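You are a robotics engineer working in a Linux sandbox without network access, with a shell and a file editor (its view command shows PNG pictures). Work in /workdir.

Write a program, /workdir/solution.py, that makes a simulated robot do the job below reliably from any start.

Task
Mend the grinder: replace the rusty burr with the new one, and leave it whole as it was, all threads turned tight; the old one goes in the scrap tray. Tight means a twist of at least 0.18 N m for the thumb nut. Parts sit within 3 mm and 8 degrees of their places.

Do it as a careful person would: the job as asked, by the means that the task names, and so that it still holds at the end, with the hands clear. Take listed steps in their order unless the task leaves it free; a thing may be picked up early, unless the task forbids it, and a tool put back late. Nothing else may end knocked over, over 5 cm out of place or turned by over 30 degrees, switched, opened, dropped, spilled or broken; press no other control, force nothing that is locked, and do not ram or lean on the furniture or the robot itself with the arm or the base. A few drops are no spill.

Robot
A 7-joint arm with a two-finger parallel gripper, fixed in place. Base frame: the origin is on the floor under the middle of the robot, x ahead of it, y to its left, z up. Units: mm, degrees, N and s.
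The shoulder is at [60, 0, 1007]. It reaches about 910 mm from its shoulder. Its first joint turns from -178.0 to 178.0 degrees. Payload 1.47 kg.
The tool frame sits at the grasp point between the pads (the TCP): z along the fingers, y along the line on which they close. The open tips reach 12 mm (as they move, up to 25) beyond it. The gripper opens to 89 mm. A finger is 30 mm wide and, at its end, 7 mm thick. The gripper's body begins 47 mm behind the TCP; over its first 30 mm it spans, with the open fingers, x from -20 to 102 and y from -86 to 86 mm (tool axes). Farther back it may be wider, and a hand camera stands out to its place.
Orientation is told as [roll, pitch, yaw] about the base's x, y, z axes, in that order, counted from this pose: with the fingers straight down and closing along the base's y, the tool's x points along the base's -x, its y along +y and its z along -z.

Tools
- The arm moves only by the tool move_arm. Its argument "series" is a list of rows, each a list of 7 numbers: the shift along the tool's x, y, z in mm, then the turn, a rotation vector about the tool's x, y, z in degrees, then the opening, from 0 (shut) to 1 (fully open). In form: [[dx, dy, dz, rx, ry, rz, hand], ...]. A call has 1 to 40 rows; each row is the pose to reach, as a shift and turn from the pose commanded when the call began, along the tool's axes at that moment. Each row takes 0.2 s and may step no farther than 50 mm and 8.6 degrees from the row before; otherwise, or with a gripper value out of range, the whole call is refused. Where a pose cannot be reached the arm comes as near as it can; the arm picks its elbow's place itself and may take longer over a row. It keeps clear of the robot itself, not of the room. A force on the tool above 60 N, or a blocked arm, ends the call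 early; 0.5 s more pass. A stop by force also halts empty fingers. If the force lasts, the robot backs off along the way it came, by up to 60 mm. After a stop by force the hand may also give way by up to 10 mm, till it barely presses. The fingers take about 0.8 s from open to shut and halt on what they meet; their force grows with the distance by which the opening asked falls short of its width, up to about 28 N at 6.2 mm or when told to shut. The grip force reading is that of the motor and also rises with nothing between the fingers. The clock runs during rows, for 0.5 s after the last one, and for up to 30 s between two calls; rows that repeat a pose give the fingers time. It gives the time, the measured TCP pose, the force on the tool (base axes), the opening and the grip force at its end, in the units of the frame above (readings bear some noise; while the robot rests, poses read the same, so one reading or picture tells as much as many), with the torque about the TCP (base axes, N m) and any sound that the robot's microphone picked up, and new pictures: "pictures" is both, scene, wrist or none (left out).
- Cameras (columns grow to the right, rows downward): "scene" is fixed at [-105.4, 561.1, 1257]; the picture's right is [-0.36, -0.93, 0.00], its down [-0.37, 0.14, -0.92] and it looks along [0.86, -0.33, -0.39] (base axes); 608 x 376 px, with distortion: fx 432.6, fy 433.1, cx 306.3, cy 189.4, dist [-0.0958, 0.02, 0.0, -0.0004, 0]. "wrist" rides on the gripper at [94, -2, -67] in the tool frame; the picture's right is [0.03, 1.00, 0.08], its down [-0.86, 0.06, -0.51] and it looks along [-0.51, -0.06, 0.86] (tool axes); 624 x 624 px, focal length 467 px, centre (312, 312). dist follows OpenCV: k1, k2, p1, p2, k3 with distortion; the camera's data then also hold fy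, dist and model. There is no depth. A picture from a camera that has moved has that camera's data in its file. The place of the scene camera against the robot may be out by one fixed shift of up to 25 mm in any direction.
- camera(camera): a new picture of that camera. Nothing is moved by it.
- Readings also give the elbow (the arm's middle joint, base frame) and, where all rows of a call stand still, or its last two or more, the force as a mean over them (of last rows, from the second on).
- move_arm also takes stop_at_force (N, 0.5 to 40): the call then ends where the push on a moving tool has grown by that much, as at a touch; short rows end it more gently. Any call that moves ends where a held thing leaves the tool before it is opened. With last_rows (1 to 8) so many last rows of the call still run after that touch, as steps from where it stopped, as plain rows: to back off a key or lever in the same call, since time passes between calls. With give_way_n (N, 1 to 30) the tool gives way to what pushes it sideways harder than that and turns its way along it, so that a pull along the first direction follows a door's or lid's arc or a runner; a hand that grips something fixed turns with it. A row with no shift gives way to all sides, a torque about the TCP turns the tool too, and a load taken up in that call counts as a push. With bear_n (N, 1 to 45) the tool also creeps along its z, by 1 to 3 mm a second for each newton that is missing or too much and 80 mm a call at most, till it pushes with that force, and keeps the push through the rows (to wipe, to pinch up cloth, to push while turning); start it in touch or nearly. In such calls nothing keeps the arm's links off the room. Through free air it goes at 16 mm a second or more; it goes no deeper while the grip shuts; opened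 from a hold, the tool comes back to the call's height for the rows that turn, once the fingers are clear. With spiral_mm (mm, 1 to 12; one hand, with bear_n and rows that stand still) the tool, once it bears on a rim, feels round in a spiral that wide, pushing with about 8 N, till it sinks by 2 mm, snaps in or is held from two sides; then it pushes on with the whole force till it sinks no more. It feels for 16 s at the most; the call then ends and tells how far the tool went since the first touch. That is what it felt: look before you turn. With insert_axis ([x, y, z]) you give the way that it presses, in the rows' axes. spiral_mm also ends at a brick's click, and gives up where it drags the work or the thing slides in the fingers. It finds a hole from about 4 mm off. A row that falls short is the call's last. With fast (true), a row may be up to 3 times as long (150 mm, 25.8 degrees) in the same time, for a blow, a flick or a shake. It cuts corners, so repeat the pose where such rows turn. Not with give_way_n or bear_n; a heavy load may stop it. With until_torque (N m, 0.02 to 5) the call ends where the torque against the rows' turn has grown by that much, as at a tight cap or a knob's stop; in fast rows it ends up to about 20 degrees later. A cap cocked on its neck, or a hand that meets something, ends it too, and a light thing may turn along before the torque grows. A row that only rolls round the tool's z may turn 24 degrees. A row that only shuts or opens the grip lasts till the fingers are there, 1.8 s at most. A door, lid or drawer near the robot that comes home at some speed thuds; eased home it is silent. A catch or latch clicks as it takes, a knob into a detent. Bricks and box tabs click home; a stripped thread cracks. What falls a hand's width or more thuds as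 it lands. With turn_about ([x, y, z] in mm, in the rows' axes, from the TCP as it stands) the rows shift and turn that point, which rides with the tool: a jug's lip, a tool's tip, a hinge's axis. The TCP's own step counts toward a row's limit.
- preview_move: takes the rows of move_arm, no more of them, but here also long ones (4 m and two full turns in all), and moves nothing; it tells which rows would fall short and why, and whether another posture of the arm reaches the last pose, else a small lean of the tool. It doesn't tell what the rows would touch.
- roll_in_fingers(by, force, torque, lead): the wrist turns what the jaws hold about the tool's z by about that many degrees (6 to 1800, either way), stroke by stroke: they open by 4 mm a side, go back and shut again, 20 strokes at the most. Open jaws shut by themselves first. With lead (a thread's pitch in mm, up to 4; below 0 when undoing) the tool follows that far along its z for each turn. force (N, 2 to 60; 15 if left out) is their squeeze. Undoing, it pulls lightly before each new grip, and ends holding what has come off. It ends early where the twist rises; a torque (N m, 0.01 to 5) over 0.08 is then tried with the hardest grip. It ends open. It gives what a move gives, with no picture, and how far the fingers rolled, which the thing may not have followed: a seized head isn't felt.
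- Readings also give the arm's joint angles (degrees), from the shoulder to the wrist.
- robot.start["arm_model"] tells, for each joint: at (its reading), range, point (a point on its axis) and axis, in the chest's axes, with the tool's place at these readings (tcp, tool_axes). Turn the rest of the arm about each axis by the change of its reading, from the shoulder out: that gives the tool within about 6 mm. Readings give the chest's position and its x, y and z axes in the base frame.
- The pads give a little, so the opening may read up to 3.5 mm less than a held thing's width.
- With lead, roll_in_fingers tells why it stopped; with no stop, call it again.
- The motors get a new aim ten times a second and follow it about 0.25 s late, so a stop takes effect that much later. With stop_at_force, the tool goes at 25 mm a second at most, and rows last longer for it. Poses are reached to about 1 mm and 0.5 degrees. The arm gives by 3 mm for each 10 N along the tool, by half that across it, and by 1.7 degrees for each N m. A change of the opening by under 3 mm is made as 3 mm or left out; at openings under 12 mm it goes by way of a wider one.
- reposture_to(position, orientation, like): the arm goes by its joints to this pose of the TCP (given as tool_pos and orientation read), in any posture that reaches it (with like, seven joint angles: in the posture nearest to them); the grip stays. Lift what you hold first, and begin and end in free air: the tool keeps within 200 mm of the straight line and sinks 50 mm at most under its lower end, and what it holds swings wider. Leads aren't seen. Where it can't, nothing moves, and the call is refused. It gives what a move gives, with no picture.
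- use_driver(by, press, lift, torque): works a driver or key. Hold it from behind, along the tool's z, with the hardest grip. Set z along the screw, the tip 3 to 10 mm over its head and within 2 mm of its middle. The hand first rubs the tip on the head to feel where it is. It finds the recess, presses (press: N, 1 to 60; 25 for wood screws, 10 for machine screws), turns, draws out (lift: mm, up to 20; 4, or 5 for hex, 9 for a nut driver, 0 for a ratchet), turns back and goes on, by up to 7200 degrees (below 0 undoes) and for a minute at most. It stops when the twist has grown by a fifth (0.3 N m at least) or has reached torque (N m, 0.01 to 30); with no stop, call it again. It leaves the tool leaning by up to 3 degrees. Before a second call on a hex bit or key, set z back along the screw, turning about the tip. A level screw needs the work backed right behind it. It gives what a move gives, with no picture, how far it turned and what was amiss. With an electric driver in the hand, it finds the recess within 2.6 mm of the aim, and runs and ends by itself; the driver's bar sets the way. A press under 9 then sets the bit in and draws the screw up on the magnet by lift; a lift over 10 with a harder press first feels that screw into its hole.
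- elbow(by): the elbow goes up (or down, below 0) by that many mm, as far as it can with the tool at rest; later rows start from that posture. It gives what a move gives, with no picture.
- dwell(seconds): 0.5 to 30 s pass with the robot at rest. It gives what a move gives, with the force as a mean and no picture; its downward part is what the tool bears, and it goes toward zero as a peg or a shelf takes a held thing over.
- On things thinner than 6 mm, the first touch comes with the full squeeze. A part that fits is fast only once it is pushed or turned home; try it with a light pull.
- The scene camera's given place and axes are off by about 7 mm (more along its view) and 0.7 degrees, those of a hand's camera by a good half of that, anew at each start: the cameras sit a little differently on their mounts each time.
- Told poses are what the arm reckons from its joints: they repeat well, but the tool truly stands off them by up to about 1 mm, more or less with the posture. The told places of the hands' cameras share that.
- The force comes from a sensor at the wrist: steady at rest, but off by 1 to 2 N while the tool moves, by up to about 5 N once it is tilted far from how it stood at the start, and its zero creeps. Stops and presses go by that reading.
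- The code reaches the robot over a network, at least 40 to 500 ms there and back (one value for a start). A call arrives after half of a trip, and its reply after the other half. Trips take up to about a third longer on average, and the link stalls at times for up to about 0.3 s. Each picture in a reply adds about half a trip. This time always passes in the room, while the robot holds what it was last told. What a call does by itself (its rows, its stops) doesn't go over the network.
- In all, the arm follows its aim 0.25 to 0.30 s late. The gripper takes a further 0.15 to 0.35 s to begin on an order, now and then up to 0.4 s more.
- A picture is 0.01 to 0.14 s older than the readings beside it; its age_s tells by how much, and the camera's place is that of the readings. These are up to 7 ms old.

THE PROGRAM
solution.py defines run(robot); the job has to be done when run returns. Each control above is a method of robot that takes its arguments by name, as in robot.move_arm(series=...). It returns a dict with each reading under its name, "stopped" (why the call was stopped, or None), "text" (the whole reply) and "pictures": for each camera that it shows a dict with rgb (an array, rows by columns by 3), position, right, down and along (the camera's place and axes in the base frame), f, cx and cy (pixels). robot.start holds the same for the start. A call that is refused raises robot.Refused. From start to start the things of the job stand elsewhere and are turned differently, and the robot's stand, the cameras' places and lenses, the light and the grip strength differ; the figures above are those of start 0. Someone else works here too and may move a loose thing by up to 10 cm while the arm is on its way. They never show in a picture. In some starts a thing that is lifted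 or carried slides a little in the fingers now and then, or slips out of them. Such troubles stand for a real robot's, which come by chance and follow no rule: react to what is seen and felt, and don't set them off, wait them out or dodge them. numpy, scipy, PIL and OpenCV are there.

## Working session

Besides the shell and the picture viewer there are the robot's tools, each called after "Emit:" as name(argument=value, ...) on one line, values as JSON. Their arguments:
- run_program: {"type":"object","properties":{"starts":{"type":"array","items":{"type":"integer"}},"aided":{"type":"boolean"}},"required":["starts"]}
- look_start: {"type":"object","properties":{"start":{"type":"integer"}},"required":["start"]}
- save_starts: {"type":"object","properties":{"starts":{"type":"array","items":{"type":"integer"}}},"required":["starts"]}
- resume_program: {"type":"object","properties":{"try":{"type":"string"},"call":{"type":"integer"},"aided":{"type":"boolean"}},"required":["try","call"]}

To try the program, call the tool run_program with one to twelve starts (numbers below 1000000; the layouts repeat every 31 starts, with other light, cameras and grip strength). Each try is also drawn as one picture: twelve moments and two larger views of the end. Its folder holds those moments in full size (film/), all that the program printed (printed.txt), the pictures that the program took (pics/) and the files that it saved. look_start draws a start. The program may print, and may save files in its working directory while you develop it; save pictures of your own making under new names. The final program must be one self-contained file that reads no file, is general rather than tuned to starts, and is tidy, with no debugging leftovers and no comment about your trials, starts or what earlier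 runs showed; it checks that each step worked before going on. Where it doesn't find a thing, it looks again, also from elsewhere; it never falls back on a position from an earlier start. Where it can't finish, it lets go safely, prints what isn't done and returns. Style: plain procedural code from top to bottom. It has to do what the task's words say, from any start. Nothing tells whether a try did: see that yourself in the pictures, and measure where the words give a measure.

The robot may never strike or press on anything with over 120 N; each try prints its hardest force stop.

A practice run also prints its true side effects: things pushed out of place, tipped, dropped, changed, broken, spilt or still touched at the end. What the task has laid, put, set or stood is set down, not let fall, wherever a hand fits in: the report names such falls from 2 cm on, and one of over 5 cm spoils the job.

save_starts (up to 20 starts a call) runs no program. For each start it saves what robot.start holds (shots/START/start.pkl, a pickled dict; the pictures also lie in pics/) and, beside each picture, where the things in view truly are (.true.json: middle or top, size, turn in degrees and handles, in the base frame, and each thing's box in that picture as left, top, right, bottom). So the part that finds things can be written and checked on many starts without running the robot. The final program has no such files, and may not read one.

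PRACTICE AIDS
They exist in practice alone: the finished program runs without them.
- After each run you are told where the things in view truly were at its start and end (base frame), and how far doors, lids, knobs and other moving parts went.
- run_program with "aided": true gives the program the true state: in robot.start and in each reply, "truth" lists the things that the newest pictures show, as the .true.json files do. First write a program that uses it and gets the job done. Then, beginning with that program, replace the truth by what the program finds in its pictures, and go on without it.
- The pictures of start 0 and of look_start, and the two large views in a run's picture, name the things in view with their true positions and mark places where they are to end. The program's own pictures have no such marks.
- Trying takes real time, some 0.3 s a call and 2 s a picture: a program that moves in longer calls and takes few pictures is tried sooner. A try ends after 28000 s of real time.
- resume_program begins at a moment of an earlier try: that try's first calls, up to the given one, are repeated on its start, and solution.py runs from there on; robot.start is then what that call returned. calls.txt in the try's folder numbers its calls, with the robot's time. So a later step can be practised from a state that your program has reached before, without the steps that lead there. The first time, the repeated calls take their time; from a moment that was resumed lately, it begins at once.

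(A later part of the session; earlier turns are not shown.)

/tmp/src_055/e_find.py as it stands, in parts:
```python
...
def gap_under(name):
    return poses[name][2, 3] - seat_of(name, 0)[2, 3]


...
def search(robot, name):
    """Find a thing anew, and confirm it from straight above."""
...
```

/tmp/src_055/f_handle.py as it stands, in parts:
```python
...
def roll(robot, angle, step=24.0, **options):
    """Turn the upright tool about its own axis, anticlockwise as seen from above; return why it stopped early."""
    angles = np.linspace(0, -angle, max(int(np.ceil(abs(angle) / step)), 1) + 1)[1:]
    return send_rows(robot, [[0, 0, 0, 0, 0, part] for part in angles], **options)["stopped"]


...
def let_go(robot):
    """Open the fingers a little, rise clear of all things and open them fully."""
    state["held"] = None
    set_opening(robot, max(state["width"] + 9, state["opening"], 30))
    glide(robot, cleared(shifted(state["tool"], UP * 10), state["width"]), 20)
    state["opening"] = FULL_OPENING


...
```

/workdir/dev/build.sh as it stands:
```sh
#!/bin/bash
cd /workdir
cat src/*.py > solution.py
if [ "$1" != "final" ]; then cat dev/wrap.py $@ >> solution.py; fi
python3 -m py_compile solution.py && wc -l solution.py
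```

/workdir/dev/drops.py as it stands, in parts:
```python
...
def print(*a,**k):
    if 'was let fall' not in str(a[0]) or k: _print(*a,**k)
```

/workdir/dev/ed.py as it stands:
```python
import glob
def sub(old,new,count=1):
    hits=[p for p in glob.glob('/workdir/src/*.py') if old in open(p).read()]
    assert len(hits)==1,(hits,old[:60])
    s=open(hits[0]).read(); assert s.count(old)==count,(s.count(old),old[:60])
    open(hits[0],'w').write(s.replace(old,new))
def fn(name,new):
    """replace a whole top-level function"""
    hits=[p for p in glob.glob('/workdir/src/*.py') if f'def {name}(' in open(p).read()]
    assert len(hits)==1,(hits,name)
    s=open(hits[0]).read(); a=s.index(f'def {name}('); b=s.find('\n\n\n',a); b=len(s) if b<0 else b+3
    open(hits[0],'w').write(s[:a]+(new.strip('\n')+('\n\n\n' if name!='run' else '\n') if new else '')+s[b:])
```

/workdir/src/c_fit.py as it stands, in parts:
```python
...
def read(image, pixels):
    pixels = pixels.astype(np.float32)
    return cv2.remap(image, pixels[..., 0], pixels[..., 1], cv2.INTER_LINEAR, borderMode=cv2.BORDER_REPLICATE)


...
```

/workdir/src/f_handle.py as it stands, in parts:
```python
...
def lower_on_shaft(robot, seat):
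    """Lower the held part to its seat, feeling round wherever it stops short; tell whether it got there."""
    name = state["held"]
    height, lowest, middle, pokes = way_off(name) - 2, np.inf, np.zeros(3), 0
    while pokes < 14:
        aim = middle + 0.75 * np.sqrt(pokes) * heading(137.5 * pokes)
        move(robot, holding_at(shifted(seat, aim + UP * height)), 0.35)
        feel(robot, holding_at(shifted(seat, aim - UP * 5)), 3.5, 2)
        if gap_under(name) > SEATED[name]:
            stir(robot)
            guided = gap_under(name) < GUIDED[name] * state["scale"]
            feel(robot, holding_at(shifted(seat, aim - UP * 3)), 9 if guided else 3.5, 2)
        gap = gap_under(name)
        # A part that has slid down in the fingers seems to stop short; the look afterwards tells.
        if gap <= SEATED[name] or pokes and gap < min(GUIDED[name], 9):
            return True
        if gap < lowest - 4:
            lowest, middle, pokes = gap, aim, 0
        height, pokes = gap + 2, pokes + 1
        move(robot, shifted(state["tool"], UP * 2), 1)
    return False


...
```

Emit:
run_program(starts=[105,106,107,108,109,110,111,112,113,114,115,116])

```text
start 105: the program ran to its end; ended at 927 s after 446 calls; force stops 0; side effects: none; picture: runs/055_start105/film.png
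truly, at the start (base frame, mm): coffee grinder middle [553.0, 329.0, 832.0], turned 13.0 degrees; new burr middle [374.0, 423.0, 760.0], turned 100.0 degrees; hopper middle [552.0, 333.0, 860.0], turned 13.0 degrees; crank middle [595.0, 343.0, 913.0], turned 13.0 degrees; thumb nut middle [552.0, 333.0, 915.0], turned 13.0 degrees; rusty burr middle [552.0, 333.0, 840.0], turned 13.0 degrees; mill scrap top [729.0, 44.0, 751.0], turned -36.0 degrees
truly, at the end (base frame, mm): coffee grinder middle [553.0, 330.0, 832.0], turned 13.0 degrees; new burr middle [552.0, 333.0, 840.0], turned 81.0 degrees; hopper middle [552.0, 334.0, 860.0], turned 12.0 degrees; crank middle [596.0, 342.0, 913.0], turned 11.0 degrees; thumb nut middle [552.0, 334.0, 915.0], turned -84.0 degrees; rusty burr middle [730.0, 45.0, 764.0], turned -17.0 degrees; mill scrap top [729.0, 44.0, 751.0], turned -36.0 degrees; leaflet middle [758.0, 559.0, 882.0], turned -30.0 degrees
Trying again: the crank slipped out of the fingers.
The thumb nut is tightened to 0.32 N m.
The grinder is mended.

start 106: the program ran to its end; ended at 877 s after 419 calls; force stops 0; side effects: none; picture: runs/055_start106/film.png
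truly, at the start (base frame, mm): coffee grinder middle [454.0, 574.0, 824.0], turned -61.0 degrees; new burr middle [179.0, 610.0, 752.0], turned -156.0 degrees; hopper middle [457.0, 576.0, 851.0], turned -61.0 degrees; crank middle [479.0, 535.0, 902.0], turned -61.0 degrees; thumb nut middle [457.0, 576.0, 908.0], turned -99.0 degrees; rusty burr middle [457.0, 576.0, 832.0], turned -61.0 degrees; mill scrap top [626.0, 219.0, 743.0], turned -45.0 degrees
truly, at the end (base frame, mm): coffee grinder middle [451.0, 574.0, 824.0], turned -60.0 degrees; new burr middle [455.0, 576.0, 832.0], turned -180.0 degrees; hopper middle [455.0, 576.0, 851.0], turned -59.0 degrees; crank middle [474.0, 537.0, 905.0], turned -63.0 degrees; thumb nut middle [454.0, 576.0, 906.0], turned 29.0 degrees; rusty burr middle [626.0, 219.0, 756.0], turned -95.0 degrees; mill scrap top [626.0, 219.0, 743.0], turned -45.0 degrees; leaflet middle [667.0, 741.0, 875.0], turned -38.0 degrees
The thumb nut is tightened to 0.30 N m.
The grinder is mended.

start 107: the program ran to its end; ended at 991 s after 479 calls; force stops 0; side effects: none; picture: runs/055_start107/film.png
truly, at the start (base frame, mm): coffee grinder middle [501.0, 431.0, 825.0], turned 14.0 degrees; new burr middle [284.0, 476.0, 752.0], turned 81.0 degrees; hopper middle [500.0, 435.0, 852.0], turned 14.0 degrees; crank middle [543.0, 446.0, 906.0], turned 14.0 degrees; thumb nut middle [500.0, 435.0, 908.0], turned 14.0 degrees; mill scrap top [776.0, 167.0, 743.0], turned -30.0 degrees
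truly, at the end (base frame, mm): coffee grinder middle [501.0, 432.0, 825.0], turned 14.0 degrees; new burr middle [500.0, 436.0, 832.0], turned 69.0 degrees; hopper middle [499.0, 436.0, 852.0], turned 14.0 degrees; crank middle [543.0, 445.0, 906.0], turned 12.0 degrees; thumb nut middle [500.0, 436.0, 908.0], turned 37.0 degrees; rusty burr middle [780.0, 167.0, 756.0], turned -2.0 degrees; mill scrap top [776.0, 167.0, 743.0], turned -30.0 degrees
Trying again: the fingers missed the new burr.
The thumb nut is tightened to 0.29 N m.
The grinder is mended.

start 108: the program ran to its end; ended at 1106 s after 550 calls; force stops 0; side effects: none; picture: runs/055_start108/film.png
truly, at the start (base frame, mm): coffee grinder middle [526.0, 397.0, 820.0], turned -38.0 degrees; new burr middle [433.0, 315.0, 753.0], turned -179.0 degrees; hopper middle [528.0, 400.0, 845.0], turned -38.0 degrees; crank middle [561.0, 375.0, 896.0], turned -38.0 degrees; thumb nut middle [528.0, 400.0, 897.0], turned -38.0 degrees; rusty burr middle [528.0, 400.0, 827.0], turned -38.0 degrees; mill scrap top [787.0, 116.0, 744.0], turned -36.0 degrees
truly, at the end (base frame, mm): coffee grinder middle [527.0, 397.0, 820.0], turned -38.0 degrees; new burr middle [529.0, 400.0, 827.0], turned -178.0 degrees; hopper middle [529.0, 400.0, 845.0], turned -38.0 degrees; crank middle [561.0, 374.0, 895.0], turned -40.0 degrees; thumb nut middle [529.0, 400.0, 897.0], turned -29.0 degrees; rusty burr middle [791.0, 115.0, 756.0], turned -118.0 degrees; mill scrap top [787.0, 116.0, 744.0], turned -36.0 degrees; leaflet middle [807.0, 557.0, 867.0], turned -42.0 degrees
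Trying again: the rusty burr slipped out of the fingers.
Trying again: the rusty burr slipped out of the fingers.
Trying again: the hopper slipped out of the fingers.
The thumb nut is tightened to 0.29 N m.
The grinder is mended.

start 109: the program ran to its end; ended at 849 s after 422 calls; force stops 0; side effects: none; picture: runs/055_start109/film.png
truly, at the start (base frame, mm): coffee grinder middle [597.0, 418.0, 829.0], turned -22.0 degrees; new burr middle [344.0, 451.0, 762.0], turned -123.0 degrees; hopper middle [599.0, 421.0, 855.0], turned -22.0 degrees; crank middle [638.0, 405.0, 902.0], turned -22.0 degrees; thumb nut middle [599.0, 421.0, 908.0], turned 180.0 degrees; mill scrap top [710.0, 116.0, 754.0], turned -52.0 degrees
truly, at the end (base frame, mm): coffee grinder middle [598.0, 418.0, 829.0], turned -22.0 degrees; new burr middle [599.0, 422.0, 836.0], turned -129.0 degrees; hopper middle [599.0, 422.0, 855.0], turned -23.0 degrees; crank middle [636.0, 404.0, 905.0], turned -25.0 degrees; thumb nut middle [599.0, 421.0, 906.0], turned 95.0 degrees; rusty burr middle [711.0, 115.0, 766.0], turned -20.0 degrees; mill scrap top [710.0, 116.0, 754.0], turned -52.0 degrees; leaflet middle [822.0, 555.0, 886.0], turned -61.0 degrees
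Trying again: the fingers missed the thumb nut.
The thumb nut is tightened to 0.32 N m.
The grinder is mended.

start 110: the program ran to its end; ended at 718 s after 393 calls; force stops 0; side effects: none; picture: runs/055_start110/film.png
truly, at the start (base frame, mm): coffee grinder middle [518.0, 350.0, 811.0], turned -47.0 degrees; new burr middle [250.0, 440.0, 744.0], turned 142.0 degrees; hopper middle [521.0, 352.0, 836.0], turned -47.0 degrees; crank middle [550.0, 321.0, 884.0], turned -47.0 degrees; thumb nut middle [521.0, 352.0, 889.0], turned 133.0 degrees; rusty burr middle [521.0, 352.0, 818.0], turned -47.0 degrees; mill scrap top [623.0, 134.0, 735.0], turned -41.0 degrees
truly, at the end (base frame, mm): coffee grinder middle [518.0, 350.0, 811.0], turned -47.0 degrees; new burr middle [522.0, 352.0, 818.0], turned 115.0 degrees; hopper middle [521.0, 353.0, 836.0], turned -47.0 degrees; crank middle [548.0, 321.0, 886.0], turned -50.0 degrees; thumb nut middle [521.0, 352.0, 887.0], turned 41.0 degrees; rusty burr middle [624.0, 135.0, 747.0], turned -72.0 degrees; mill scrap top [624.0, 134.0, 735.0], turned -41.0 degrees; leaflet middle [697.0, 562.0, 854.0], turned -50.0 degrees; scrap tray middle [624.0, 134.0, 743.0], turned -41.0 degrees
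The thumb nut is tightened to 0.29 N m.
The grinder is mended.

start 111: the program ran to its end; ended at 873 s after 439 calls; force stops 0; side effects: none; picture: runs/055_start111/film.png
truly, at the start (base frame, mm): coffee grinder middle [433.0, 417.0, 834.0], turned -1.0 degrees; new burr middle [219.0, 449.0, 760.0], turned -92.0 degrees; hopper middle [433.0, 421.0, 862.0], turned -1.0 degrees; crank middle [480.0, 421.0, 915.0], turned -1.0 degrees; thumb nut middle [433.0, 421.0, 920.0], turned -160.0 degrees; mill scrap top [612.0, 170.0, 751.0], turned -33.0 degrees; scrap tray middle [612.0, 170.0, 759.0], turned -33.0 degrees
truly, at the end (base frame, mm): coffee grinder middle [433.0, 417.0, 834.0], turned -1.0 degrees; new burr middle [434.0, 422.0, 842.0], turned -98.0 degrees; hopper middle [434.0, 421.0, 862.0], turned -2.0 degrees; crank middle [479.0, 418.0, 917.0], turned -4.0 degrees; thumb nut middle [433.0, 421.0, 919.0], turned -83.0 degrees; rusty burr middle [614.0, 169.0, 764.0], turned -32.0 degrees; mill scrap top [612.0, 170.0, 751.0], turned -33.0 degrees; leaflet middle [728.0, 556.0, 876.0], turned -41.0 degrees
Trying again: the fingers missed the hopper.
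The thumb nut is tightened to 0.30 N m.
The grinder is mended.

start 112: the program ran to its end; ended at 733 s after 396 calls; force stops 0; side effects: none; picture: runs/055_start112/film.png
truly, at the start (base frame, mm): coffee grinder middle [472.0, 396.0, 828.0], turned -40.0 degrees; new burr middle [321.0, 427.0, 758.0], turned -35.0 degrees; hopper middle [475.0, 399.0, 855.0], turned -40.0 degrees; crank middle [508.0, 371.0, 905.0], turned -40.0 degrees; thumb nut middle [475.0, 399.0, 909.0], turned -3.0 degrees; mill scrap top [672.0, 83.0, 749.0], turned -43.0 degrees; scrap tray middle [672.0, 83.0, 757.0], turned -43.0 degrees
truly, at the end (base frame, mm): coffee grinder middle [473.0, 396.0, 828.0], turned -40.0 degrees; new burr middle [475.0, 400.0, 836.0], turned -50.0 degrees; hopper middle [476.0, 400.0, 855.0], turned -40.0 degrees; crank middle [506.0, 369.0, 907.0], turned -45.0 degrees; thumb nut middle [475.0, 399.0, 908.0], turned -82.0 degrees; rusty burr middle [674.0, 82.0, 762.0], turned -76.0 degrees; mill scrap top [672.0, 83.0, 749.0], turned -43.0 degrees; leaflet middle [745.0, 605.0, 872.0], turned -64.0 degrees
Trying again: the thumb nut slipped out of the fingers.
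The thumb nut is tightened to 0.30 N m.
The grinder is mended.

start 113: the program ran to its end; ended at 908 s after 488 calls; force stops 0; side effects: none; picture: runs/055_start113/film.png
truly, at the start (base frame, mm): coffee grinder middle [615.0, 209.0, 816.0], turned 5.0 degrees; new burr middle [420.0, 470.0, 750.0], turned 130.0 degrees; hopper middle [615.0, 213.0, 842.0], turned 5.0 degrees; crank middle [656.0, 216.0, 891.0], turned 5.0 degrees; thumb nut middle [615.0, 213.0, 893.0], turned 128.0 degrees; rusty burr middle [615.0, 213.0, 824.0], turned 5.0 degrees; mill scrap top [775.0, -2.0, 742.0], turned -49.0 degrees
truly, at the end (base frame, mm): coffee grinder middle [615.0, 209.0, 816.0], turned 5.0 degrees; new burr middle [615.0, 212.0, 824.0], turned 94.0 degrees; hopper middle [615.0, 212.0, 842.0], turned 4.0 degrees; crank middle [656.0, 212.0, 891.0], turned -1.0 degrees; thumb nut middle [615.0, 213.0, 893.0], turned 47.0 degrees; rusty burr middle [775.0, -2.0, 754.0], turned -21.0 degrees; mill scrap top [775.0, -2.0, 742.0], turned -49.0 degrees; scrap tray middle [775.0, -2.0, 750.0], turned -49.0 degrees
Trying again: the fingers missed the new burr.
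The thumb nut is tightened to 0.33 N m.
The grinder is mended.

start 114: the program ran to its end; ended at 849 s after 489 calls; force stops 0; side effects: none; picture: runs/055_start114/film.png
truly, at the start (base frame, mm): coffee grinder middle [489.0, 451.0, 824.0], turned -6.0 degrees; new burr middle [307.0, 623.0, 753.0], turned 73.0 degrees; hopper middle [490.0, 455.0, 851.0], turned -6.0 degrees; crank middle [533.0, 450.0, 904.0], turned -6.0 degrees; thumb nut middle [490.0, 455.0, 905.0], turned -6.0 degrees; mill scrap top [729.0, 228.0, 744.0], turned -24.0 degrees
truly, at the end (base frame, mm): coffee grinder middle [491.0, 452.0, 824.0], turned -7.0 degrees; new burr middle [491.0, 455.0, 832.0], turned 52.0 degrees; hopper middle [491.0, 456.0, 851.0], turned -6.0 degrees; crank middle [534.0, 448.0, 904.0], turned -10.0 degrees; thumb nut middle [491.0, 455.0, 905.0], turned 101.0 degrees; rusty burr middle [730.0, 229.0, 757.0], turned -35.0 degrees; mill scrap top [729.0, 228.0, 744.0], turned -24.0 degrees; leaflet middle [681.0, 713.0, 879.0], turned -41.0 degrees
The thumb nut is tightened to 0.33 N m.
The grinder is mended.

start 115: the program ran to its end; ended at 1021 s after 449 calls; force stops 0; side effects: none; picture: runs/055_start115/film.png
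truly, at the start (base frame, mm): coffee grinder middle [363.0, 513.0, 823.0], turned -37.0 degrees; new burr middle [404.0, 317.0, 747.0], turned -2.0 degrees; hopper middle [366.0, 516.0, 852.0], turned -37.0 degrees; crank middle [403.0, 488.0, 909.0], turned -37.0 degrees; thumb nut middle [366.0, 516.0, 910.0], turned -37.0 degrees; rusty burr middle [366.0, 516.0, 831.0], turned -37.0 degrees; mill scrap top [629.0, 122.0, 738.0], turned -32.0 degrees
truly, at the end (base frame, mm): coffee grinder middle [362.0, 513.0, 823.0], turned -37.0 degrees; new burr middle [365.0, 516.0, 831.0], turned 0.0 degrees; hopper middle [364.0, 517.0, 852.0], turned -37.0 degrees; crank middle [401.0, 488.0, 909.0], turned -37.0 degrees; thumb nut middle [364.0, 516.0, 910.0], turned 63.0 degrees; rusty burr middle [629.0, 122.0, 751.0], turned -84.0 degrees; mill scrap top [629.0, 122.0, 738.0], turned -32.0 degrees
The thumb nut is tightened to 0.32 N m.
The grinder is mended.

start 116: the program ran to its end; ended at 842 s after 449 calls; force stops 0; side effects: none; picture: runs/055_start116/film.png
truly, at the start (base frame, mm): coffee grinder middle [609.0, 333.0, 818.0], turned -113.0 degrees; new burr middle [364.0, 436.0, 744.0], turned -65.0 degrees; hopper middle [613.0, 331.0, 846.0], turned -113.0 degrees; crank middle [595.0, 289.0, 901.0], turned -113.0 degrees; thumb nut middle [613.0, 331.0, 903.0], turned 20.0 degrees; rusty burr middle [613.0, 331.0, 826.0], turned -113.0 degrees; mill scrap top [769.0, 55.0, 735.0], turned -54.0 degrees
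truly, at the end (base frame, mm): coffee grinder middle [609.0, 333.0, 818.0], turned -113.0 degrees; new burr middle [613.0, 331.0, 826.0], turned -89.0 degrees; hopper middle [613.0, 331.0, 846.0], turned -113.0 degrees; crank middle [594.0, 290.0, 901.0], turned -115.0 degrees; thumb nut middle [613.0, 331.0, 903.0], turned 83.0 degrees; rusty burr middle [770.0, 55.0, 748.0], turned -125.0 degrees; mill scrap top [770.0, 55.0, 735.0], turned -54.0 degrees
Trying again: the fingers missed the thumb nut.
The thumb nut is tightened to 0.29 N m.
The grinder is mended.
```

View /workdir/runs/055_start113/film.png

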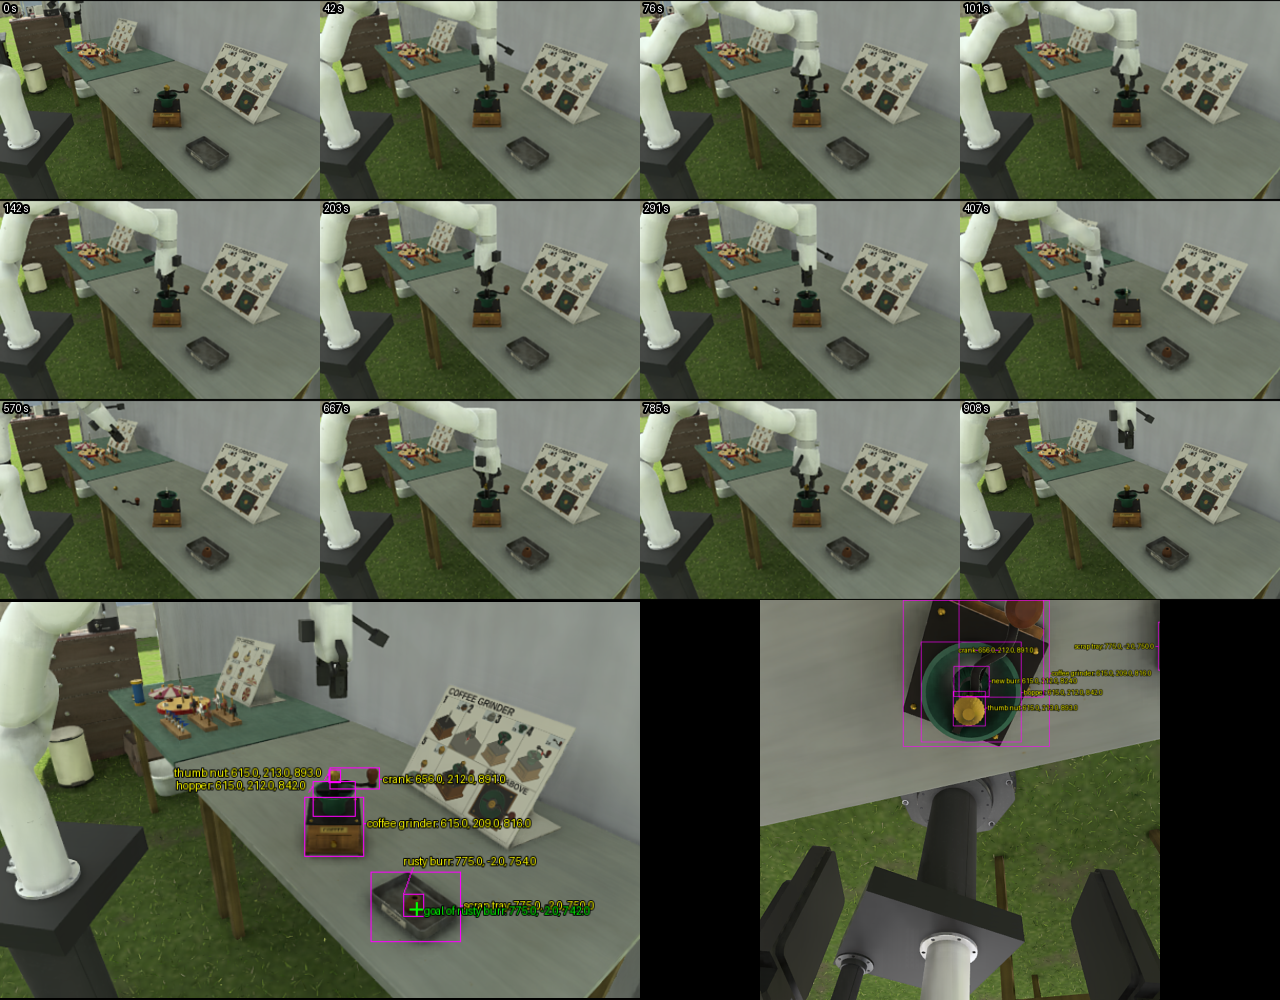

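```bash
cd /workdir && cat > dev/t18.py <<'E'
import glob,re,sys
def w(a,p=90): return (a+p/2)%p-p/2
for p in sorted(sum([glob.glob('runs/%s*/log.txt'%a) for a in sys.argv[1:]],[])):
    g=None; phase='start'; out=[]; ge=None
    for l in open(p):
        if '> transfer crank shaft' in l: phase='put'
        if '> tighten' in l: phase='tight'
        if '> last_look' in l: phase='last'
        m=re.search(r'track grinder True.* y(-?[\d.]+) t.*TRUE .* y(-?[\d.]+) t',l)
        if m: ge,g=float(m.group(1)),float(m.group(2))
        m=re.search(r'track crank True q([\d.]+) \(\S+ \S+ (\S+) y(-?[\d.]+) t.*TRUE .* y(-?[\d.]+) t',l)
        if m and g is not None and float(m.group(2))>820: out.append('%s est %+.1f true %+.0f'%(phase,w(float(m.group(3))-ge),w(float(m.group(4))-g)))
    print(p[5:18],' | '.join(out[-3:]))
E
python3 dev/t18.py 036 047 051 054
```

```text
036_start31/l start est -0.2 true +0 | put est -0.1 true +0 | last est -3.7 true -4
036_start32/l start est +0.2 true +0 | put est +0.2 true +0 | last est -1.7 true -2
036_start33/l start est -0.2 true +0 | put est -0.4 true +0 | last est -5.1 true -5
036_start34/l start est +0.0 true +0 | put est -0.1 true +0 | last est -6.0 true -6
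036_start35/l start est -0.4 true +0 | put est -0.1 true +0 | last est -2.9 true -3
036_start36/l start est +0.0 true +0 | put est +0.0 true +0 | last est -3.9 true -4
036_start37/l start est +0.1 true +0 | put est +0.0 true +0 | last est -0.7 true +0
036_start38/l start est +0.1 true +0 | put est +0.1 true +0 | last est -1.2 true -1
036_start39/l start est -0.1 true +0 | put est -0.2 true +1 | last est -1.0 true +0
036_start40/l start est -0.1 true +0 | put est -0.2 true +0 | last est -0.4 true +0
036_start41/l start est +0.2 true +0 | put est +0.0 true +0 | last est -1.8 true -1
036_start42/l start est -0.5 true +0 | put est -0.3 true +0 | last est -0.3 true -1
047_start43/l start est -0.1 true +0 | put est -0.2 true +0 | last est -0.1 true +0
047_start44/l start est -0.1 true +0 | put est -0.4 true +0 | last est -0.7 true -1
047_start45/l start est -0.4 true +0
047_start46/l start est -0.6 true +0 | put est -0.4 true +0 | last est -1.3 true -1
047_start47/l start est +0.1 true +0 | put est +0.0 true +0 | last est -3.0 true -4
047_start48/l start est -0.1 true +0
047_start49/l start est -0.1 true +0 | put est +0.1 true +0 | last est -2.2 true -2
047_start50/l start est -0.2 true +0 | put est -0.3 true +0 | last est -2.2 true -2
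047_start51/l start est -0.7 true +0 | put est -0.2 true +0 | last est -4.2 true -4
047_start52/l start est -0.4 true +0 | put est -0.2 true +0 | last est -1.2 true -1
047_start53/l start est +0.1 true +0 | put est -0.1 true +0 | last est -3.1 true -3
047_start54/l start est +0.3 true +0 | put est +0.4 true +0 | last est -2.7 true -3
051_start67/l start est +0.2 true +0 | put est +0.0 true +0 | last est -2.1 true -3
051_start68/l start est -0.1 true +0 | put est +0.0 true +0 | last est -2.8 true -3
051_start69/l start est +0.0 true +0 | put est -0.1 true +0 | last est -1.1 true -1
051_start70/l start est +0.2 true +0 | put est -0.2 true +0 | last est -1.9 true -2
051_start71/l start est +0.1 true +0 | put est +0.1 true +0 | last est -2.2 true -2
051_start72/l start est +0.1 true +0 | put est -0.1 true +0 | last est -1.4 true -1
051_start73/l start est -0.2 true +0 | put est +0.1 true +0 | last est -2.5 true -3
051_start74/l start est -0.2 true +0 | put est +0.0 true +0 | last est -3.1 true -3
051_start75/l start est -0.2 true +0 | put est +0.0 true +0 | last est -2.0 true -2
051_start76/l start est +0.0 true +0 | put est -0.2 true +0 | last est -2.1 true -3
051_start77/l start est -0.5 true +0
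051_start78/l start est -0.3 true +0 | put est -0.3 true +0 | last est -0.1 true +0
054_start100/ start est -0.1 true +0 | put est +0.1 true +0 | last est -2.0 true -2
054_start101/ start est +0.0 true +0 | put est -0.2 true +0 | last est -0.5 true +0
054_start102/ start est +0.0 true +0 | put est +0.2 true +0 | last est -0.7 true -1
054_start103/ start est +0.0 true +0 | start est -0.1 true +0
054_start104/ start est -0.1 true +0
054_start88/l start est -0.2 true +0
054_start91/l start est -0.3 true +0 | put est -0.4 true +0 | last est -1.1 true -2
054_start92/l start est -0.2 true +0
054_start96/l start est -0.1 true +0 | put est -0.2 true +0 | last est -2.6 true -3
054_start97/l start est -0.2 true +0 | put est -0.1 true +0 | last est -1.2 true -1
054_start98/l start est +0.1 true +0 | put est +0.0 true +0 | last est -3.2 true -3
054_start99/l start est +0.1 true +0 | put est -0.2 true +0 | last est -1.7 true -2
```

```bash
cd /workdir && python3 - <<'E'
exec(open('dev/ed.py').read())
sub('''    gap = gap_under(name)
    let_go(robot)
''','''    gap = gap_under(name)
    if name == "crank":
        # The crank has play on its square, and the nut will drag it clockwise.
        roll(robot, 2.5, until_torque=0.1)
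    let_go(robot)
''')
E
dev/build.sh final; rm -rf /tmp/src_056; cp -r src /tmp/src_056
```

```text
1538 solution.py
```

Emit:
run_program(starts=[117,118,119,120,121,122,123,124,125,126,127,128])

```text
start 117: the program ran to its end; ended at 2242 s after 1166 calls; force stops 0; side effects: none; picture: runs/056_start117/film.png
truly, at the start (base frame, mm): coffee grinder middle [442.0, 487.0, 826.0], turned -70.0 degrees; new burr middle [319.0, 597.0, 756.0], turned 97.0 degrees; hopper middle [446.0, 488.0, 853.0], turned -70.0 degrees; crank middle [461.0, 446.0, 903.0], turned -70.0 degrees; thumb nut middle [446.0, 488.0, 909.0], turned 29.0 degrees; rusty burr middle [446.0, 488.0, 834.0], turned -70.0 degrees; mill scrap top [721.0, 266.0, 747.0], turned -28.0 degrees
truly, at the end (base frame, mm): coffee grinder middle [443.0, 488.0, 826.0], turned -70.0 degrees; new burr middle [447.0, 489.0, 834.0], turned 83.0 degrees; hopper middle [446.0, 489.0, 853.0], turned -71.0 degrees; crank middle [460.0, 448.0, 906.0], turned -72.0 degrees; thumb nut middle [446.0, 489.0, 907.0], turned 78.0 degrees; rusty burr middle [724.0, 265.0, 759.0], turned -106.0 degrees; mill scrap top [721.0, 266.0, 747.0], turned -28.0 degrees
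Trying again: the thumb nut slipped out of the fingers.
Trying again: the fingers don't get down beside the thumb nut.
Trying again: the fingers don't get down beside the thumb nut.
Trying again: the fingers don't get down beside the thumb nut.
Trying again: the fingers don't get down beside the thumb nut.
Trying again: the fingers don't get down beside the thumb nut.
Trying again: the fingers don't get down beside the thumb nut.
Trying again: the fingers don't get down beside the thumb nut.
Trying again: the fingers don't get down beside the thumb nut.
Trying again: the fingers don't get down beside the thumb nut.
Trying again: the fingers don't get down beside the thumb nut.
Trying again: the fingers don't get down beside the thumb nut.
Trying again: the fingers don't get down beside the thumb nut.
Trying again: the fingers don't get down beside the thumb nut.
Trying again: the fingers don't get down beside the thumb nut.
Trying again: the fingers don't get down beside the thumb nut.
Trying again: the fingers don't get down beside the thumb nut.
Trying again: the fingers don't get down beside the thumb nut.
Moving the crank first: the thumb nut could not be brought to the shaft.
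Trying again: the fingers don't get down beside the thumb nut.
Trying again: the fingers don't get down beside the thumb nut.
Trying again: the fingers don't get down beside the thumb nut.
Trying again: the fingers don't get down beside the thumb nut.
Trying again: the fingers don't get down beside the thumb nut.
Trying again: the fingers don't get down beside the thumb nut.
Trying again: the fingers don't get down beside the thumb nut.
Trying again: the fingers don't get down beside the thumb nut.
Trying again: the fingers don't get down beside the thumb nut.
Trying again: the fingers don't get down beside the thumb nut.
Trying again: the fingers don't get down beside the thumb nut.
Trying again: the fingers don't get down beside the thumb nut.
Trying again: the fingers don't get down beside the thumb nut.
Trying again: the fingers don't get down beside the thumb nut.
Trying again: the fingers don't get down beside the thumb nut.
Trying again: the fingers don't get down beside the thumb nut.
The thumb nut is tightened to 0.29 N m.
The grinder is mended.

start 118: the program ran to its end; ended at 872 s after 481 calls; force stops 0; side effects: none; picture: runs/056_start118/film.png
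truly, at the start (base frame, mm): coffee grinder middle [552.0, 348.0, 837.0], turned 23.0 degrees; new burr middle [300.0, 528.0, 761.0], turned 124.0 degrees; hopper middle [551.0, 351.0, 866.0], turned 23.0 degrees; crank middle [593.0, 370.0, 922.0], turned 23.0 degrees; thumb nut middle [550.0, 351.0, 924.0], turned 23.0 degrees; rusty burr middle [550.0, 351.0, 845.0], turned 23.0 degrees; mill scrap top [710.0, 137.0, 752.0], turned -41.0 degrees
truly, at the end (base frame, mm): coffee grinder middle [552.0, 348.0, 837.0], turned 23.0 degrees; new burr middle [550.0, 351.0, 845.0], turned 94.0 degrees; hopper middle [551.0, 352.0, 866.0], turned 22.0 degrees; crank middle [593.0, 368.0, 922.0], turned 21.0 degrees; thumb nut middle [550.0, 351.0, 924.0], turned -103.0 degrees; rusty burr middle [710.0, 136.0, 765.0], turned -1.0 degrees; mill scrap top [710.0, 137.0, 752.0], turned -41.0 degrees; leaflet middle [775.0, 549.0, 886.0], turned -25.0 degrees; scrap tray middle [710.0, 137.0, 760.0], turned -41.0 degrees
Trying again: the fingers missed the thumb nut.
The thumb nut is tightened to 0.34 N m.
The grinder is mended.

start 119: the program ran to its end; ended at 789 s after 455 calls; force stops 0; side effects: none; picture: runs/056_start119/film.png
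truly, at the start (base frame, mm): coffee grinder middle [423.0, 556.0, 833.0], turned -28.0 degrees; new burr middle [487.0, 311.0, 761.0], turned 2.0 degrees; hopper middle [425.0, 560.0, 861.0], turned -28.0 degrees; crank middle [464.0, 539.0, 915.0], turned -28.0 degrees; thumb nut middle [425.0, 560.0, 916.0], turned -28.0 degrees; rusty burr middle [425.0, 560.0, 841.0], turned -28.0 degrees; mill scrap top [736.0, 127.0, 752.0], turned -27.0 degrees
truly, at the end (base frame, mm): coffee grinder middle [423.0, 557.0, 833.0], turned -28.0 degrees; new burr middle [426.0, 560.0, 841.0], turned 13.0 degrees; hopper middle [425.0, 560.0, 861.0], turned -29.0 degrees; crank middle [463.0, 537.0, 915.0], turned -31.0 degrees; thumb nut middle [425.0, 560.0, 916.0], turned 177.0 degrees; rusty burr middle [737.0, 127.0, 765.0], turned -75.0 degrees; mill scrap top [736.0, 127.0, 752.0], turned -27.0 degrees
Trying again: the thumb nut slipped out of the fingers.
The thumb nut is tightened to 0.30 N m.
The grinder is mended.

start 120: the program ran to its end; ended at 805 s after 456 calls; force stops 0; side effects: none; picture: runs/056_start120/film.png
truly, at the start (base frame, mm): coffee grinder middle [239.0, 537.0, 814.0], turned -7.0 degrees; new burr middle [509.0, 370.0, 747.0], turned 83.0 degrees; hopper middle [239.0, 541.0, 840.0], turned -7.0 degrees; crank middle [281.0, 535.0, 888.0], turned -7.0 degrees; thumb nut middle [239.0, 541.0, 893.0], turned -171.0 degrees; mill scrap top [626.0, 207.0, 739.0], turned -56.0 degrees
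truly, at the end (base frame, mm): coffee grinder middle [239.0, 537.0, 814.0], turned -7.0 degrees; new burr middle [239.0, 541.0, 822.0], turned 87.0 degrees; hopper middle [239.0, 541.0, 840.0], turned -8.0 degrees; crank middle [280.0, 535.0, 890.0], turned -8.0 degrees; thumb nut middle [239.0, 541.0, 892.0], turned 9.0 degrees; rusty burr middle [625.0, 206.0, 751.0], turned -59.0 degrees; mill scrap top [626.0, 207.0, 739.0], turned -56.0 degrees
The thumb nut is tightened to 0.31 N m.
The grinder is mended.

start 121: the program ran to its end; ended at 813 s after 458 calls; force stops 0; side effects: none; picture: runs/056_start121/film.png
truly, at the start (base frame, mm): coffee grinder middle [572.0, 277.0, 829.0], turned -61.0 degrees; new burr middle [403.0, 478.0, 760.0], turned -66.0 degrees; hopper middle [576.0, 278.0, 856.0], turned -61.0 degrees; crank middle [597.0, 241.0, 907.0], turned -61.0 degrees; thumb nut middle [576.0, 278.0, 910.0], turned 112.0 degrees; rusty burr middle [576.0, 278.0, 837.0], turned -61.0 degrees; mill scrap top [669.0, 106.0, 751.0], turned -47.0 degrees
truly, at the end (base frame, mm): coffee grinder middle [573.0, 276.0, 829.0], turned -61.0 degrees; new burr middle [576.0, 278.0, 837.0], turned -92.0 degrees; hopper middle [576.0, 279.0, 856.0], turned -62.0 degrees; crank middle [596.0, 241.0, 908.0], turned -62.0 degrees; thumb nut middle [576.0, 278.0, 909.0], turned -63.0 degrees; rusty burr middle [669.0, 107.0, 764.0], turned -65.0 degrees; mill scrap top [668.0, 106.0, 751.0], turned -47.0 degrees; scrap tray middle [668.0, 106.0, 759.0], turned -47.0 degrees
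The thumb nut is tightened to 0.29 N m.
The grinder is mended.

start 122: the program ran to its end; ended at 859 s after 441 calls; force stops 0; side effects: none; picture: runs/056_start122/film.png
truly, at the start (base frame, mm): coffee grinder middle [624.0, 363.0, 835.0], turned -20.0 degrees; new burr middle [443.0, 458.0, 761.0], turned 5.0 degrees; hopper middle [626.0, 367.0, 863.0], turned -20.0 degrees; crank middle [669.0, 351.0, 918.0], turned -20.0 degrees; thumb nut middle [626.0, 367.0, 920.0], turned -20.0 degrees; mill scrap top [740.0, 109.0, 751.0], turned -62.0 degrees
truly, at the end (base frame, mm): coffee grinder middle [624.0, 363.0, 835.0], turned -20.0 degrees; new burr middle [625.0, 367.0, 843.0], turned -13.0 degrees; hopper middle [626.0, 367.0, 863.0], turned -20.0 degrees; crank middle [668.0, 351.0, 918.0], turned -21.0 degrees; thumb nut middle [626.0, 367.0, 920.0], turned -158.0 degrees; rusty burr middle [740.0, 110.0, 765.0], turned -26.0 degrees; mill scrap top [739.0, 110.0, 751.0], turned -62.0 degrees; scrap tray middle [739.0, 110.0, 760.0], turned -62.0 degrees
Trying again: the fingers missed the thumb nut.
The thumb nut is tightened to 0.32 N m.
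The grinder is mended.

start 123: the program ran to its end; ended at 749 s after 412 calls; force stops 0; side effects: none; picture: runs/056_start123/film.png
truly, at the start (base frame, mm): coffee grinder middle [550.0, 458.0, 820.0], turned -36.0 degrees; new burr middle [459.0, 363.0, 749.0], turned 6.0 degrees; hopper middle [552.0, 461.0, 847.0], turned -36.0 degrees; crank middle [588.0, 435.0, 900.0], turned -36.0 degrees; thumb nut middle [552.0, 461.0, 903.0], turned 139.0 degrees; rusty burr middle [552.0, 461.0, 828.0], turned -36.0 degrees; mill scrap top [568.0, 288.0, 740.0], turned 33.0 degrees
truly, at the end (base frame, mm): coffee grinder middle [549.0, 457.0, 820.0], turned -36.0 degrees; hopper middle [552.0, 461.0, 847.0], turned -36.0 degrees; crank middle [586.0, 434.0, 901.0], turned -37.0 degrees; thumb nut middle [551.0, 461.0, 902.0], turned -66.0 degrees; rusty burr middle [568.0, 289.0, 753.0], turned -38.0 degrees; mill scrap top [568.0, 288.0, 740.0], turned 33.0 degrees; scrap tray middle [568.0, 288.0, 748.0], turned 33.0 degrees; leaflet middle [819.0, 487.0, 860.0], turned -47.0 degrees
Trying again: the fingers missed the thumb nut.
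The thumb nut is tightened to 0.28 N m.
The grinder is mended.

start 124: the program ran to its end; ended at 883 s after 501 calls; force stops 0; side effects: none; picture: runs/056_start124/film.png
truly, at the start (base frame, mm): coffee grinder middle [596.0, 432.0, 829.0], turned -73.0 degrees; new burr middle [522.0, 546.0, 756.0], turned -162.0 degrees; hopper middle [600.0, 433.0, 857.0], turned -73.0 degrees; crank middle [613.0, 390.0, 911.0], turned -73.0 degrees; thumb nut middle [600.0, 433.0, 913.0], turned -73.0 degrees; rusty burr middle [600.0, 433.0, 837.0], turned -73.0 degrees; mill scrap top [772.0, 114.0, 746.0], turned -56.0 degrees
truly, at the end (base frame, mm): coffee grinder middle [597.0, 431.0, 829.0], turned -73.0 degrees; new burr middle [602.0, 432.0, 837.0], turned -173.0 degrees; hopper middle [601.0, 432.0, 857.0], turned 111.0 degrees; crank middle [614.0, 389.0, 911.0], turned -73.0 degrees; thumb nut middle [601.0, 432.0, 913.0], turned -69.0 degrees; rusty burr middle [772.0, 114.0, 759.0], turned -103.0 degrees; mill scrap top [772.0, 114.0, 746.0], turned -56.0 degrees
Trying again: the hopper slipped out of the fingers.
Trying again: the thumb nut slipped out of the fingers.
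The thumb nut is tightened to 0.29 N m.
The grinder is mended.

start 125: the program ran to its end; ended at 759 s after 434 calls; force stops 0; side effects: none; picture: runs/056_start125/film.png
truly, at the start (base frame, mm): coffee grinder middle [535.0, 237.0, 834.0], turned -91.0 degrees; new burr middle [450.0, 423.0, 759.0], turned -9.0 degrees; hopper middle [539.0, 237.0, 863.0], turned -91.0 degrees; crank middle [538.0, 191.0, 919.0], turned -91.0 degrees; thumb nut middle [539.0, 237.0, 920.0], turned -91.0 degrees; rusty burr middle [539.0, 237.0, 842.0], turned -91.0 degrees; mill scrap top [741.0, 44.0, 749.0], turned -45.0 degrees
truly, at the end (base frame, mm): coffee grinder middle [535.0, 238.0, 834.0], turned -91.0 degrees; new burr middle [540.0, 237.0, 842.0], turned 0.0 degrees; hopper middle [540.0, 238.0, 863.0], turned -91.0 degrees; crank middle [536.0, 191.0, 919.0], turned -95.0 degrees; thumb nut middle [539.0, 237.0, 920.0], turned 41.0 degrees; rusty burr middle [741.0, 44.0, 762.0], turned -114.0 degrees; mill scrap top [741.0, 44.0, 749.0], turned -45.0 degrees; scrap tray middle [741.0, 44.0, 757.0], turned -45.0 degrees
The thumb nut is tightened to 0.35 N m.
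The grinder is mended.

start 126: the program ran to its end; ended at 778 s after 420 calls; force stops 0; side effects: none; picture: runs/056_start126/film.png
truly, at the start (base frame, mm): coffee grinder middle [539.0, 457.0, 812.0], turned -96.0 degrees; new burr middle [310.0, 608.0, 743.0], turned -106.0 degrees; hopper middle [542.0, 456.0, 838.0], turned -96.0 degrees; crank middle [538.0, 414.0, 888.0], turned -96.0 degrees; thumb nut middle [542.0, 456.0, 890.0], turned 64.0 degrees; mill scrap top [694.0, 240.0, 735.0], turned -30.0 degrees
truly, at the end (base frame, mm): coffee grinder middle [539.0, 457.0, 812.0], turned -96.0 degrees; new burr middle [543.0, 457.0, 819.0], turned -127.0 degrees; hopper middle [542.0, 457.0, 838.0], turned -101.0 degrees; crank middle [537.0, 415.0, 889.0], turned -98.0 degrees; thumb nut middle [543.0, 457.0, 890.0], turned 90.0 degrees; rusty burr middle [694.0, 239.0, 747.0], turned -118.0 degrees; mill scrap top [694.0, 240.0, 735.0], turned -30.0 degrees; scrap tray middle [694.0, 240.0, 743.0], turned -30.0 degrees; leaflet middle [630.0, 727.0, 860.0], turned -49.0 degrees
Trying again: the crank slipped out of the fingers.
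Trying again: the fingers don't get down beside the crank.
The thumb nut is tightened to 0.29 N m.
The grinder is mended.

start 127: the program ran to its end; ended at 790 s after 438 calls; force stops 0; side effects: none; picture: runs/056_start127/film.png
truly, at the start (base frame, mm): coffee grinder middle [673.0, 305.0, 812.0], turned -15.0 degrees; new burr middle [537.0, 425.0, 743.0], turned 33.0 degrees; hopper middle [674.0, 308.0, 838.0], turned -15.0 degrees; crank middle [716.0, 297.0, 886.0], turned -15.0 degrees; thumb nut middle [674.0, 308.0, 892.0], turned 28.0 degrees; mill scrap top [768.0, 113.0, 734.0], turned -59.0 degrees
truly, at the end (base frame, mm): coffee grinder middle [678.0, 307.0, 812.0], turned -15.0 degrees; hopper middle [679.0, 311.0, 838.0], turned -15.0 degrees; crank middle [719.0, 298.0, 889.0], turned -18.0 degrees; thumb nut middle [679.0, 311.0, 890.0], turned 16.0 degrees; rusty burr middle [768.0, 114.0, 747.0], turned -18.0 degrees; mill scrap top [768.0, 113.0, 734.0], turned -59.0 degrees; scrap tray middle [768.0, 113.0, 743.0], turned -59.0 degrees
The thumb nut is tightened to 0.32 N m.
The grinder is mended.

start 128: the program ran to its end; ended at 751 s after 406 calls; force stops 0; side effects: none; picture: runs/056_start128/film.png
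truly, at the start (base frame, mm): coffee grinder middle [472.0, 374.0, 822.0], turned -52.0 degrees; new burr middle [491.0, 573.0, 751.0], turned -122.0 degrees; hopper middle [475.0, 377.0, 849.0], turned -52.0 degrees; crank middle [503.0, 342.0, 900.0], turned -52.0 degrees; thumb nut middle [475.0, 377.0, 904.0], turned 29.0 degrees; rusty burr middle [475.0, 377.0, 829.0], turned -52.0 degrees; mill scrap top [722.0, 105.0, 742.0], turned -47.0 degrees
truly, at the end (base frame, mm): coffee grinder middle [473.0, 376.0, 822.0], turned -52.0 degrees; new burr middle [475.0, 379.0, 829.0], turned -133.0 degrees; hopper middle [475.0, 379.0, 849.0], turned -51.0 degrees; crank middle [501.0, 343.0, 902.0], turned -54.0 degrees; thumb nut middle [476.0, 379.0, 903.0], turned 167.0 degrees; rusty burr middle [723.0, 105.0, 755.0], turned -55.0 degrees; mill scrap top [722.0, 105.0, 742.0], turned -47.0 degrees
The thumb nut is tightened to 0.31 N m.
The grinder is mended.
```

```bash
cd /workdir && ls runs/056_start117/ runs/056_start117/pics | head -20; ls runs/056_start117/pics | wc -l; grep -n "left the tool" runs/056_start117/calls.txt | cut -c1-250; sed -n '330,336p' runs/056_start117/calls.txt | cut -c1-250
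```

```text
runs/056_start117/:
calls.txt
film
film.png
pics
printed.txt
solution.py

runs/056_start117/pics:
000_scene.json
000_scene.png
000_wrist.json
000_wrist.png
002_wrist.json
002_wrist.png
005_wrist.json
005_wrist.png
007_wrist.json
007_wrist.png
010_wrist.json
518
330 663.5 s move_arm
331 664.5 s move_arm
332 667.1 s move_arm
333 668.0 s move_arm
334 670.1 s move_arm
335 671.0 s move_arm
336 672.1 s move_arm
```

View /workdir/runs/056_start117/film.png

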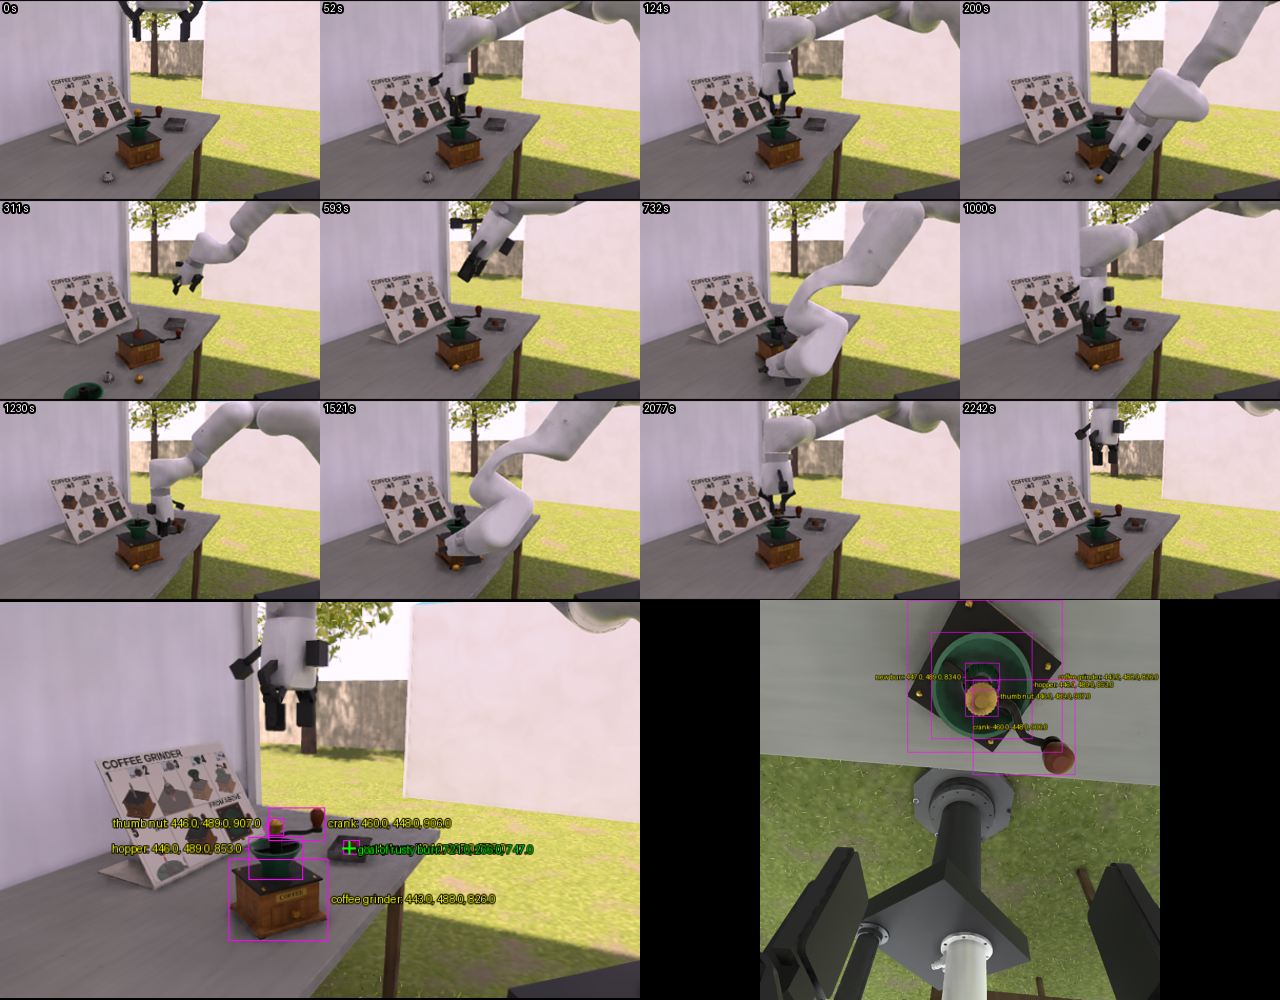

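```bash
cd /workdir && dev/build.sh
```

```text
1611 solution.py
```

Emit:
run_program(starts=[117,126], aided=true)

```text
start 117: the program ran to its end; ended at 880 s after 480 calls; force stops 0; side effects: none; picture: runs/057_start117/film.png
truly, at the start (base frame, mm): coffee grinder middle [442.0, 487.0, 826.0], turned -70.0 degrees; new burr middle [319.0, 597.0, 756.0], turned 97.0 degrees; hopper middle [446.0, 488.0, 853.0], turned -70.0 degrees; crank middle [461.0, 446.0, 903.0], turned -70.0 degrees; thumb nut middle [446.0, 488.0, 909.0], turned 29.0 degrees; rusty burr middle [446.0, 488.0, 834.0], turned -70.0 degrees; mill scrap top [721.0, 266.0, 747.0], turned -28.0 degrees
truly, at the end (base frame, mm): coffee grinder middle [442.0, 490.0, 826.0], turned -70.0 degrees; new burr middle [445.0, 491.0, 834.0], turned 81.0 degrees; hopper middle [445.0, 491.0, 853.0], turned -76.0 degrees; crank middle [459.0, 450.0, 906.0], turned -73.0 degrees; thumb nut middle [446.0, 491.0, 907.0], turned 106.0 degrees; rusty burr middle [724.0, 267.0, 759.0], turned -101.0 degrees; mill scrap top [721.0, 266.0, 747.0], turned -28.0 degrees
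The thumb nut is tightened to 0.29 N m.
The grinder is mended.

start 126: the program ran to its end; ended at 782 s after 420 calls; force stops 0; side effects: none; picture: runs/057_start126/film.png
truly, at the start (base frame, mm): coffee grinder middle [539.0, 457.0, 812.0], turned -96.0 degrees; new burr middle [310.0, 608.0, 743.0], turned -106.0 degrees; hopper middle [542.0, 456.0, 838.0], turned -96.0 degrees; crank middle [538.0, 414.0, 888.0], turned -96.0 degrees; thumb nut middle [542.0, 456.0, 890.0], turned 64.0 degrees; mill scrap top [694.0, 240.0, 735.0], turned -30.0 degrees
truly, at the end (base frame, mm): coffee grinder middle [539.0, 457.0, 812.0], turned -96.0 degrees; new burr middle [543.0, 457.0, 819.0], turned -120.0 degrees; hopper middle [543.0, 457.0, 838.0], turned -96.0 degrees; crank middle [538.0, 415.0, 889.0], turned -97.0 degrees; thumb nut middle [543.0, 457.0, 890.0], turned 69.0 degrees; rusty burr middle [696.0, 240.0, 747.0], turned -115.0 degrees; mill scrap top [694.0, 240.0, 735.0], turned -30.0 degrees; scrap tray middle [694.0, 240.0, 743.0], turned -30.0 degrees; leaflet middle [630.0, 727.0, 860.0], turned -49.0 degrees
Trying again: something is in the way of the crank.
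The thumb nut is tightened to 0.31 N m.
The grinder is mended.
```

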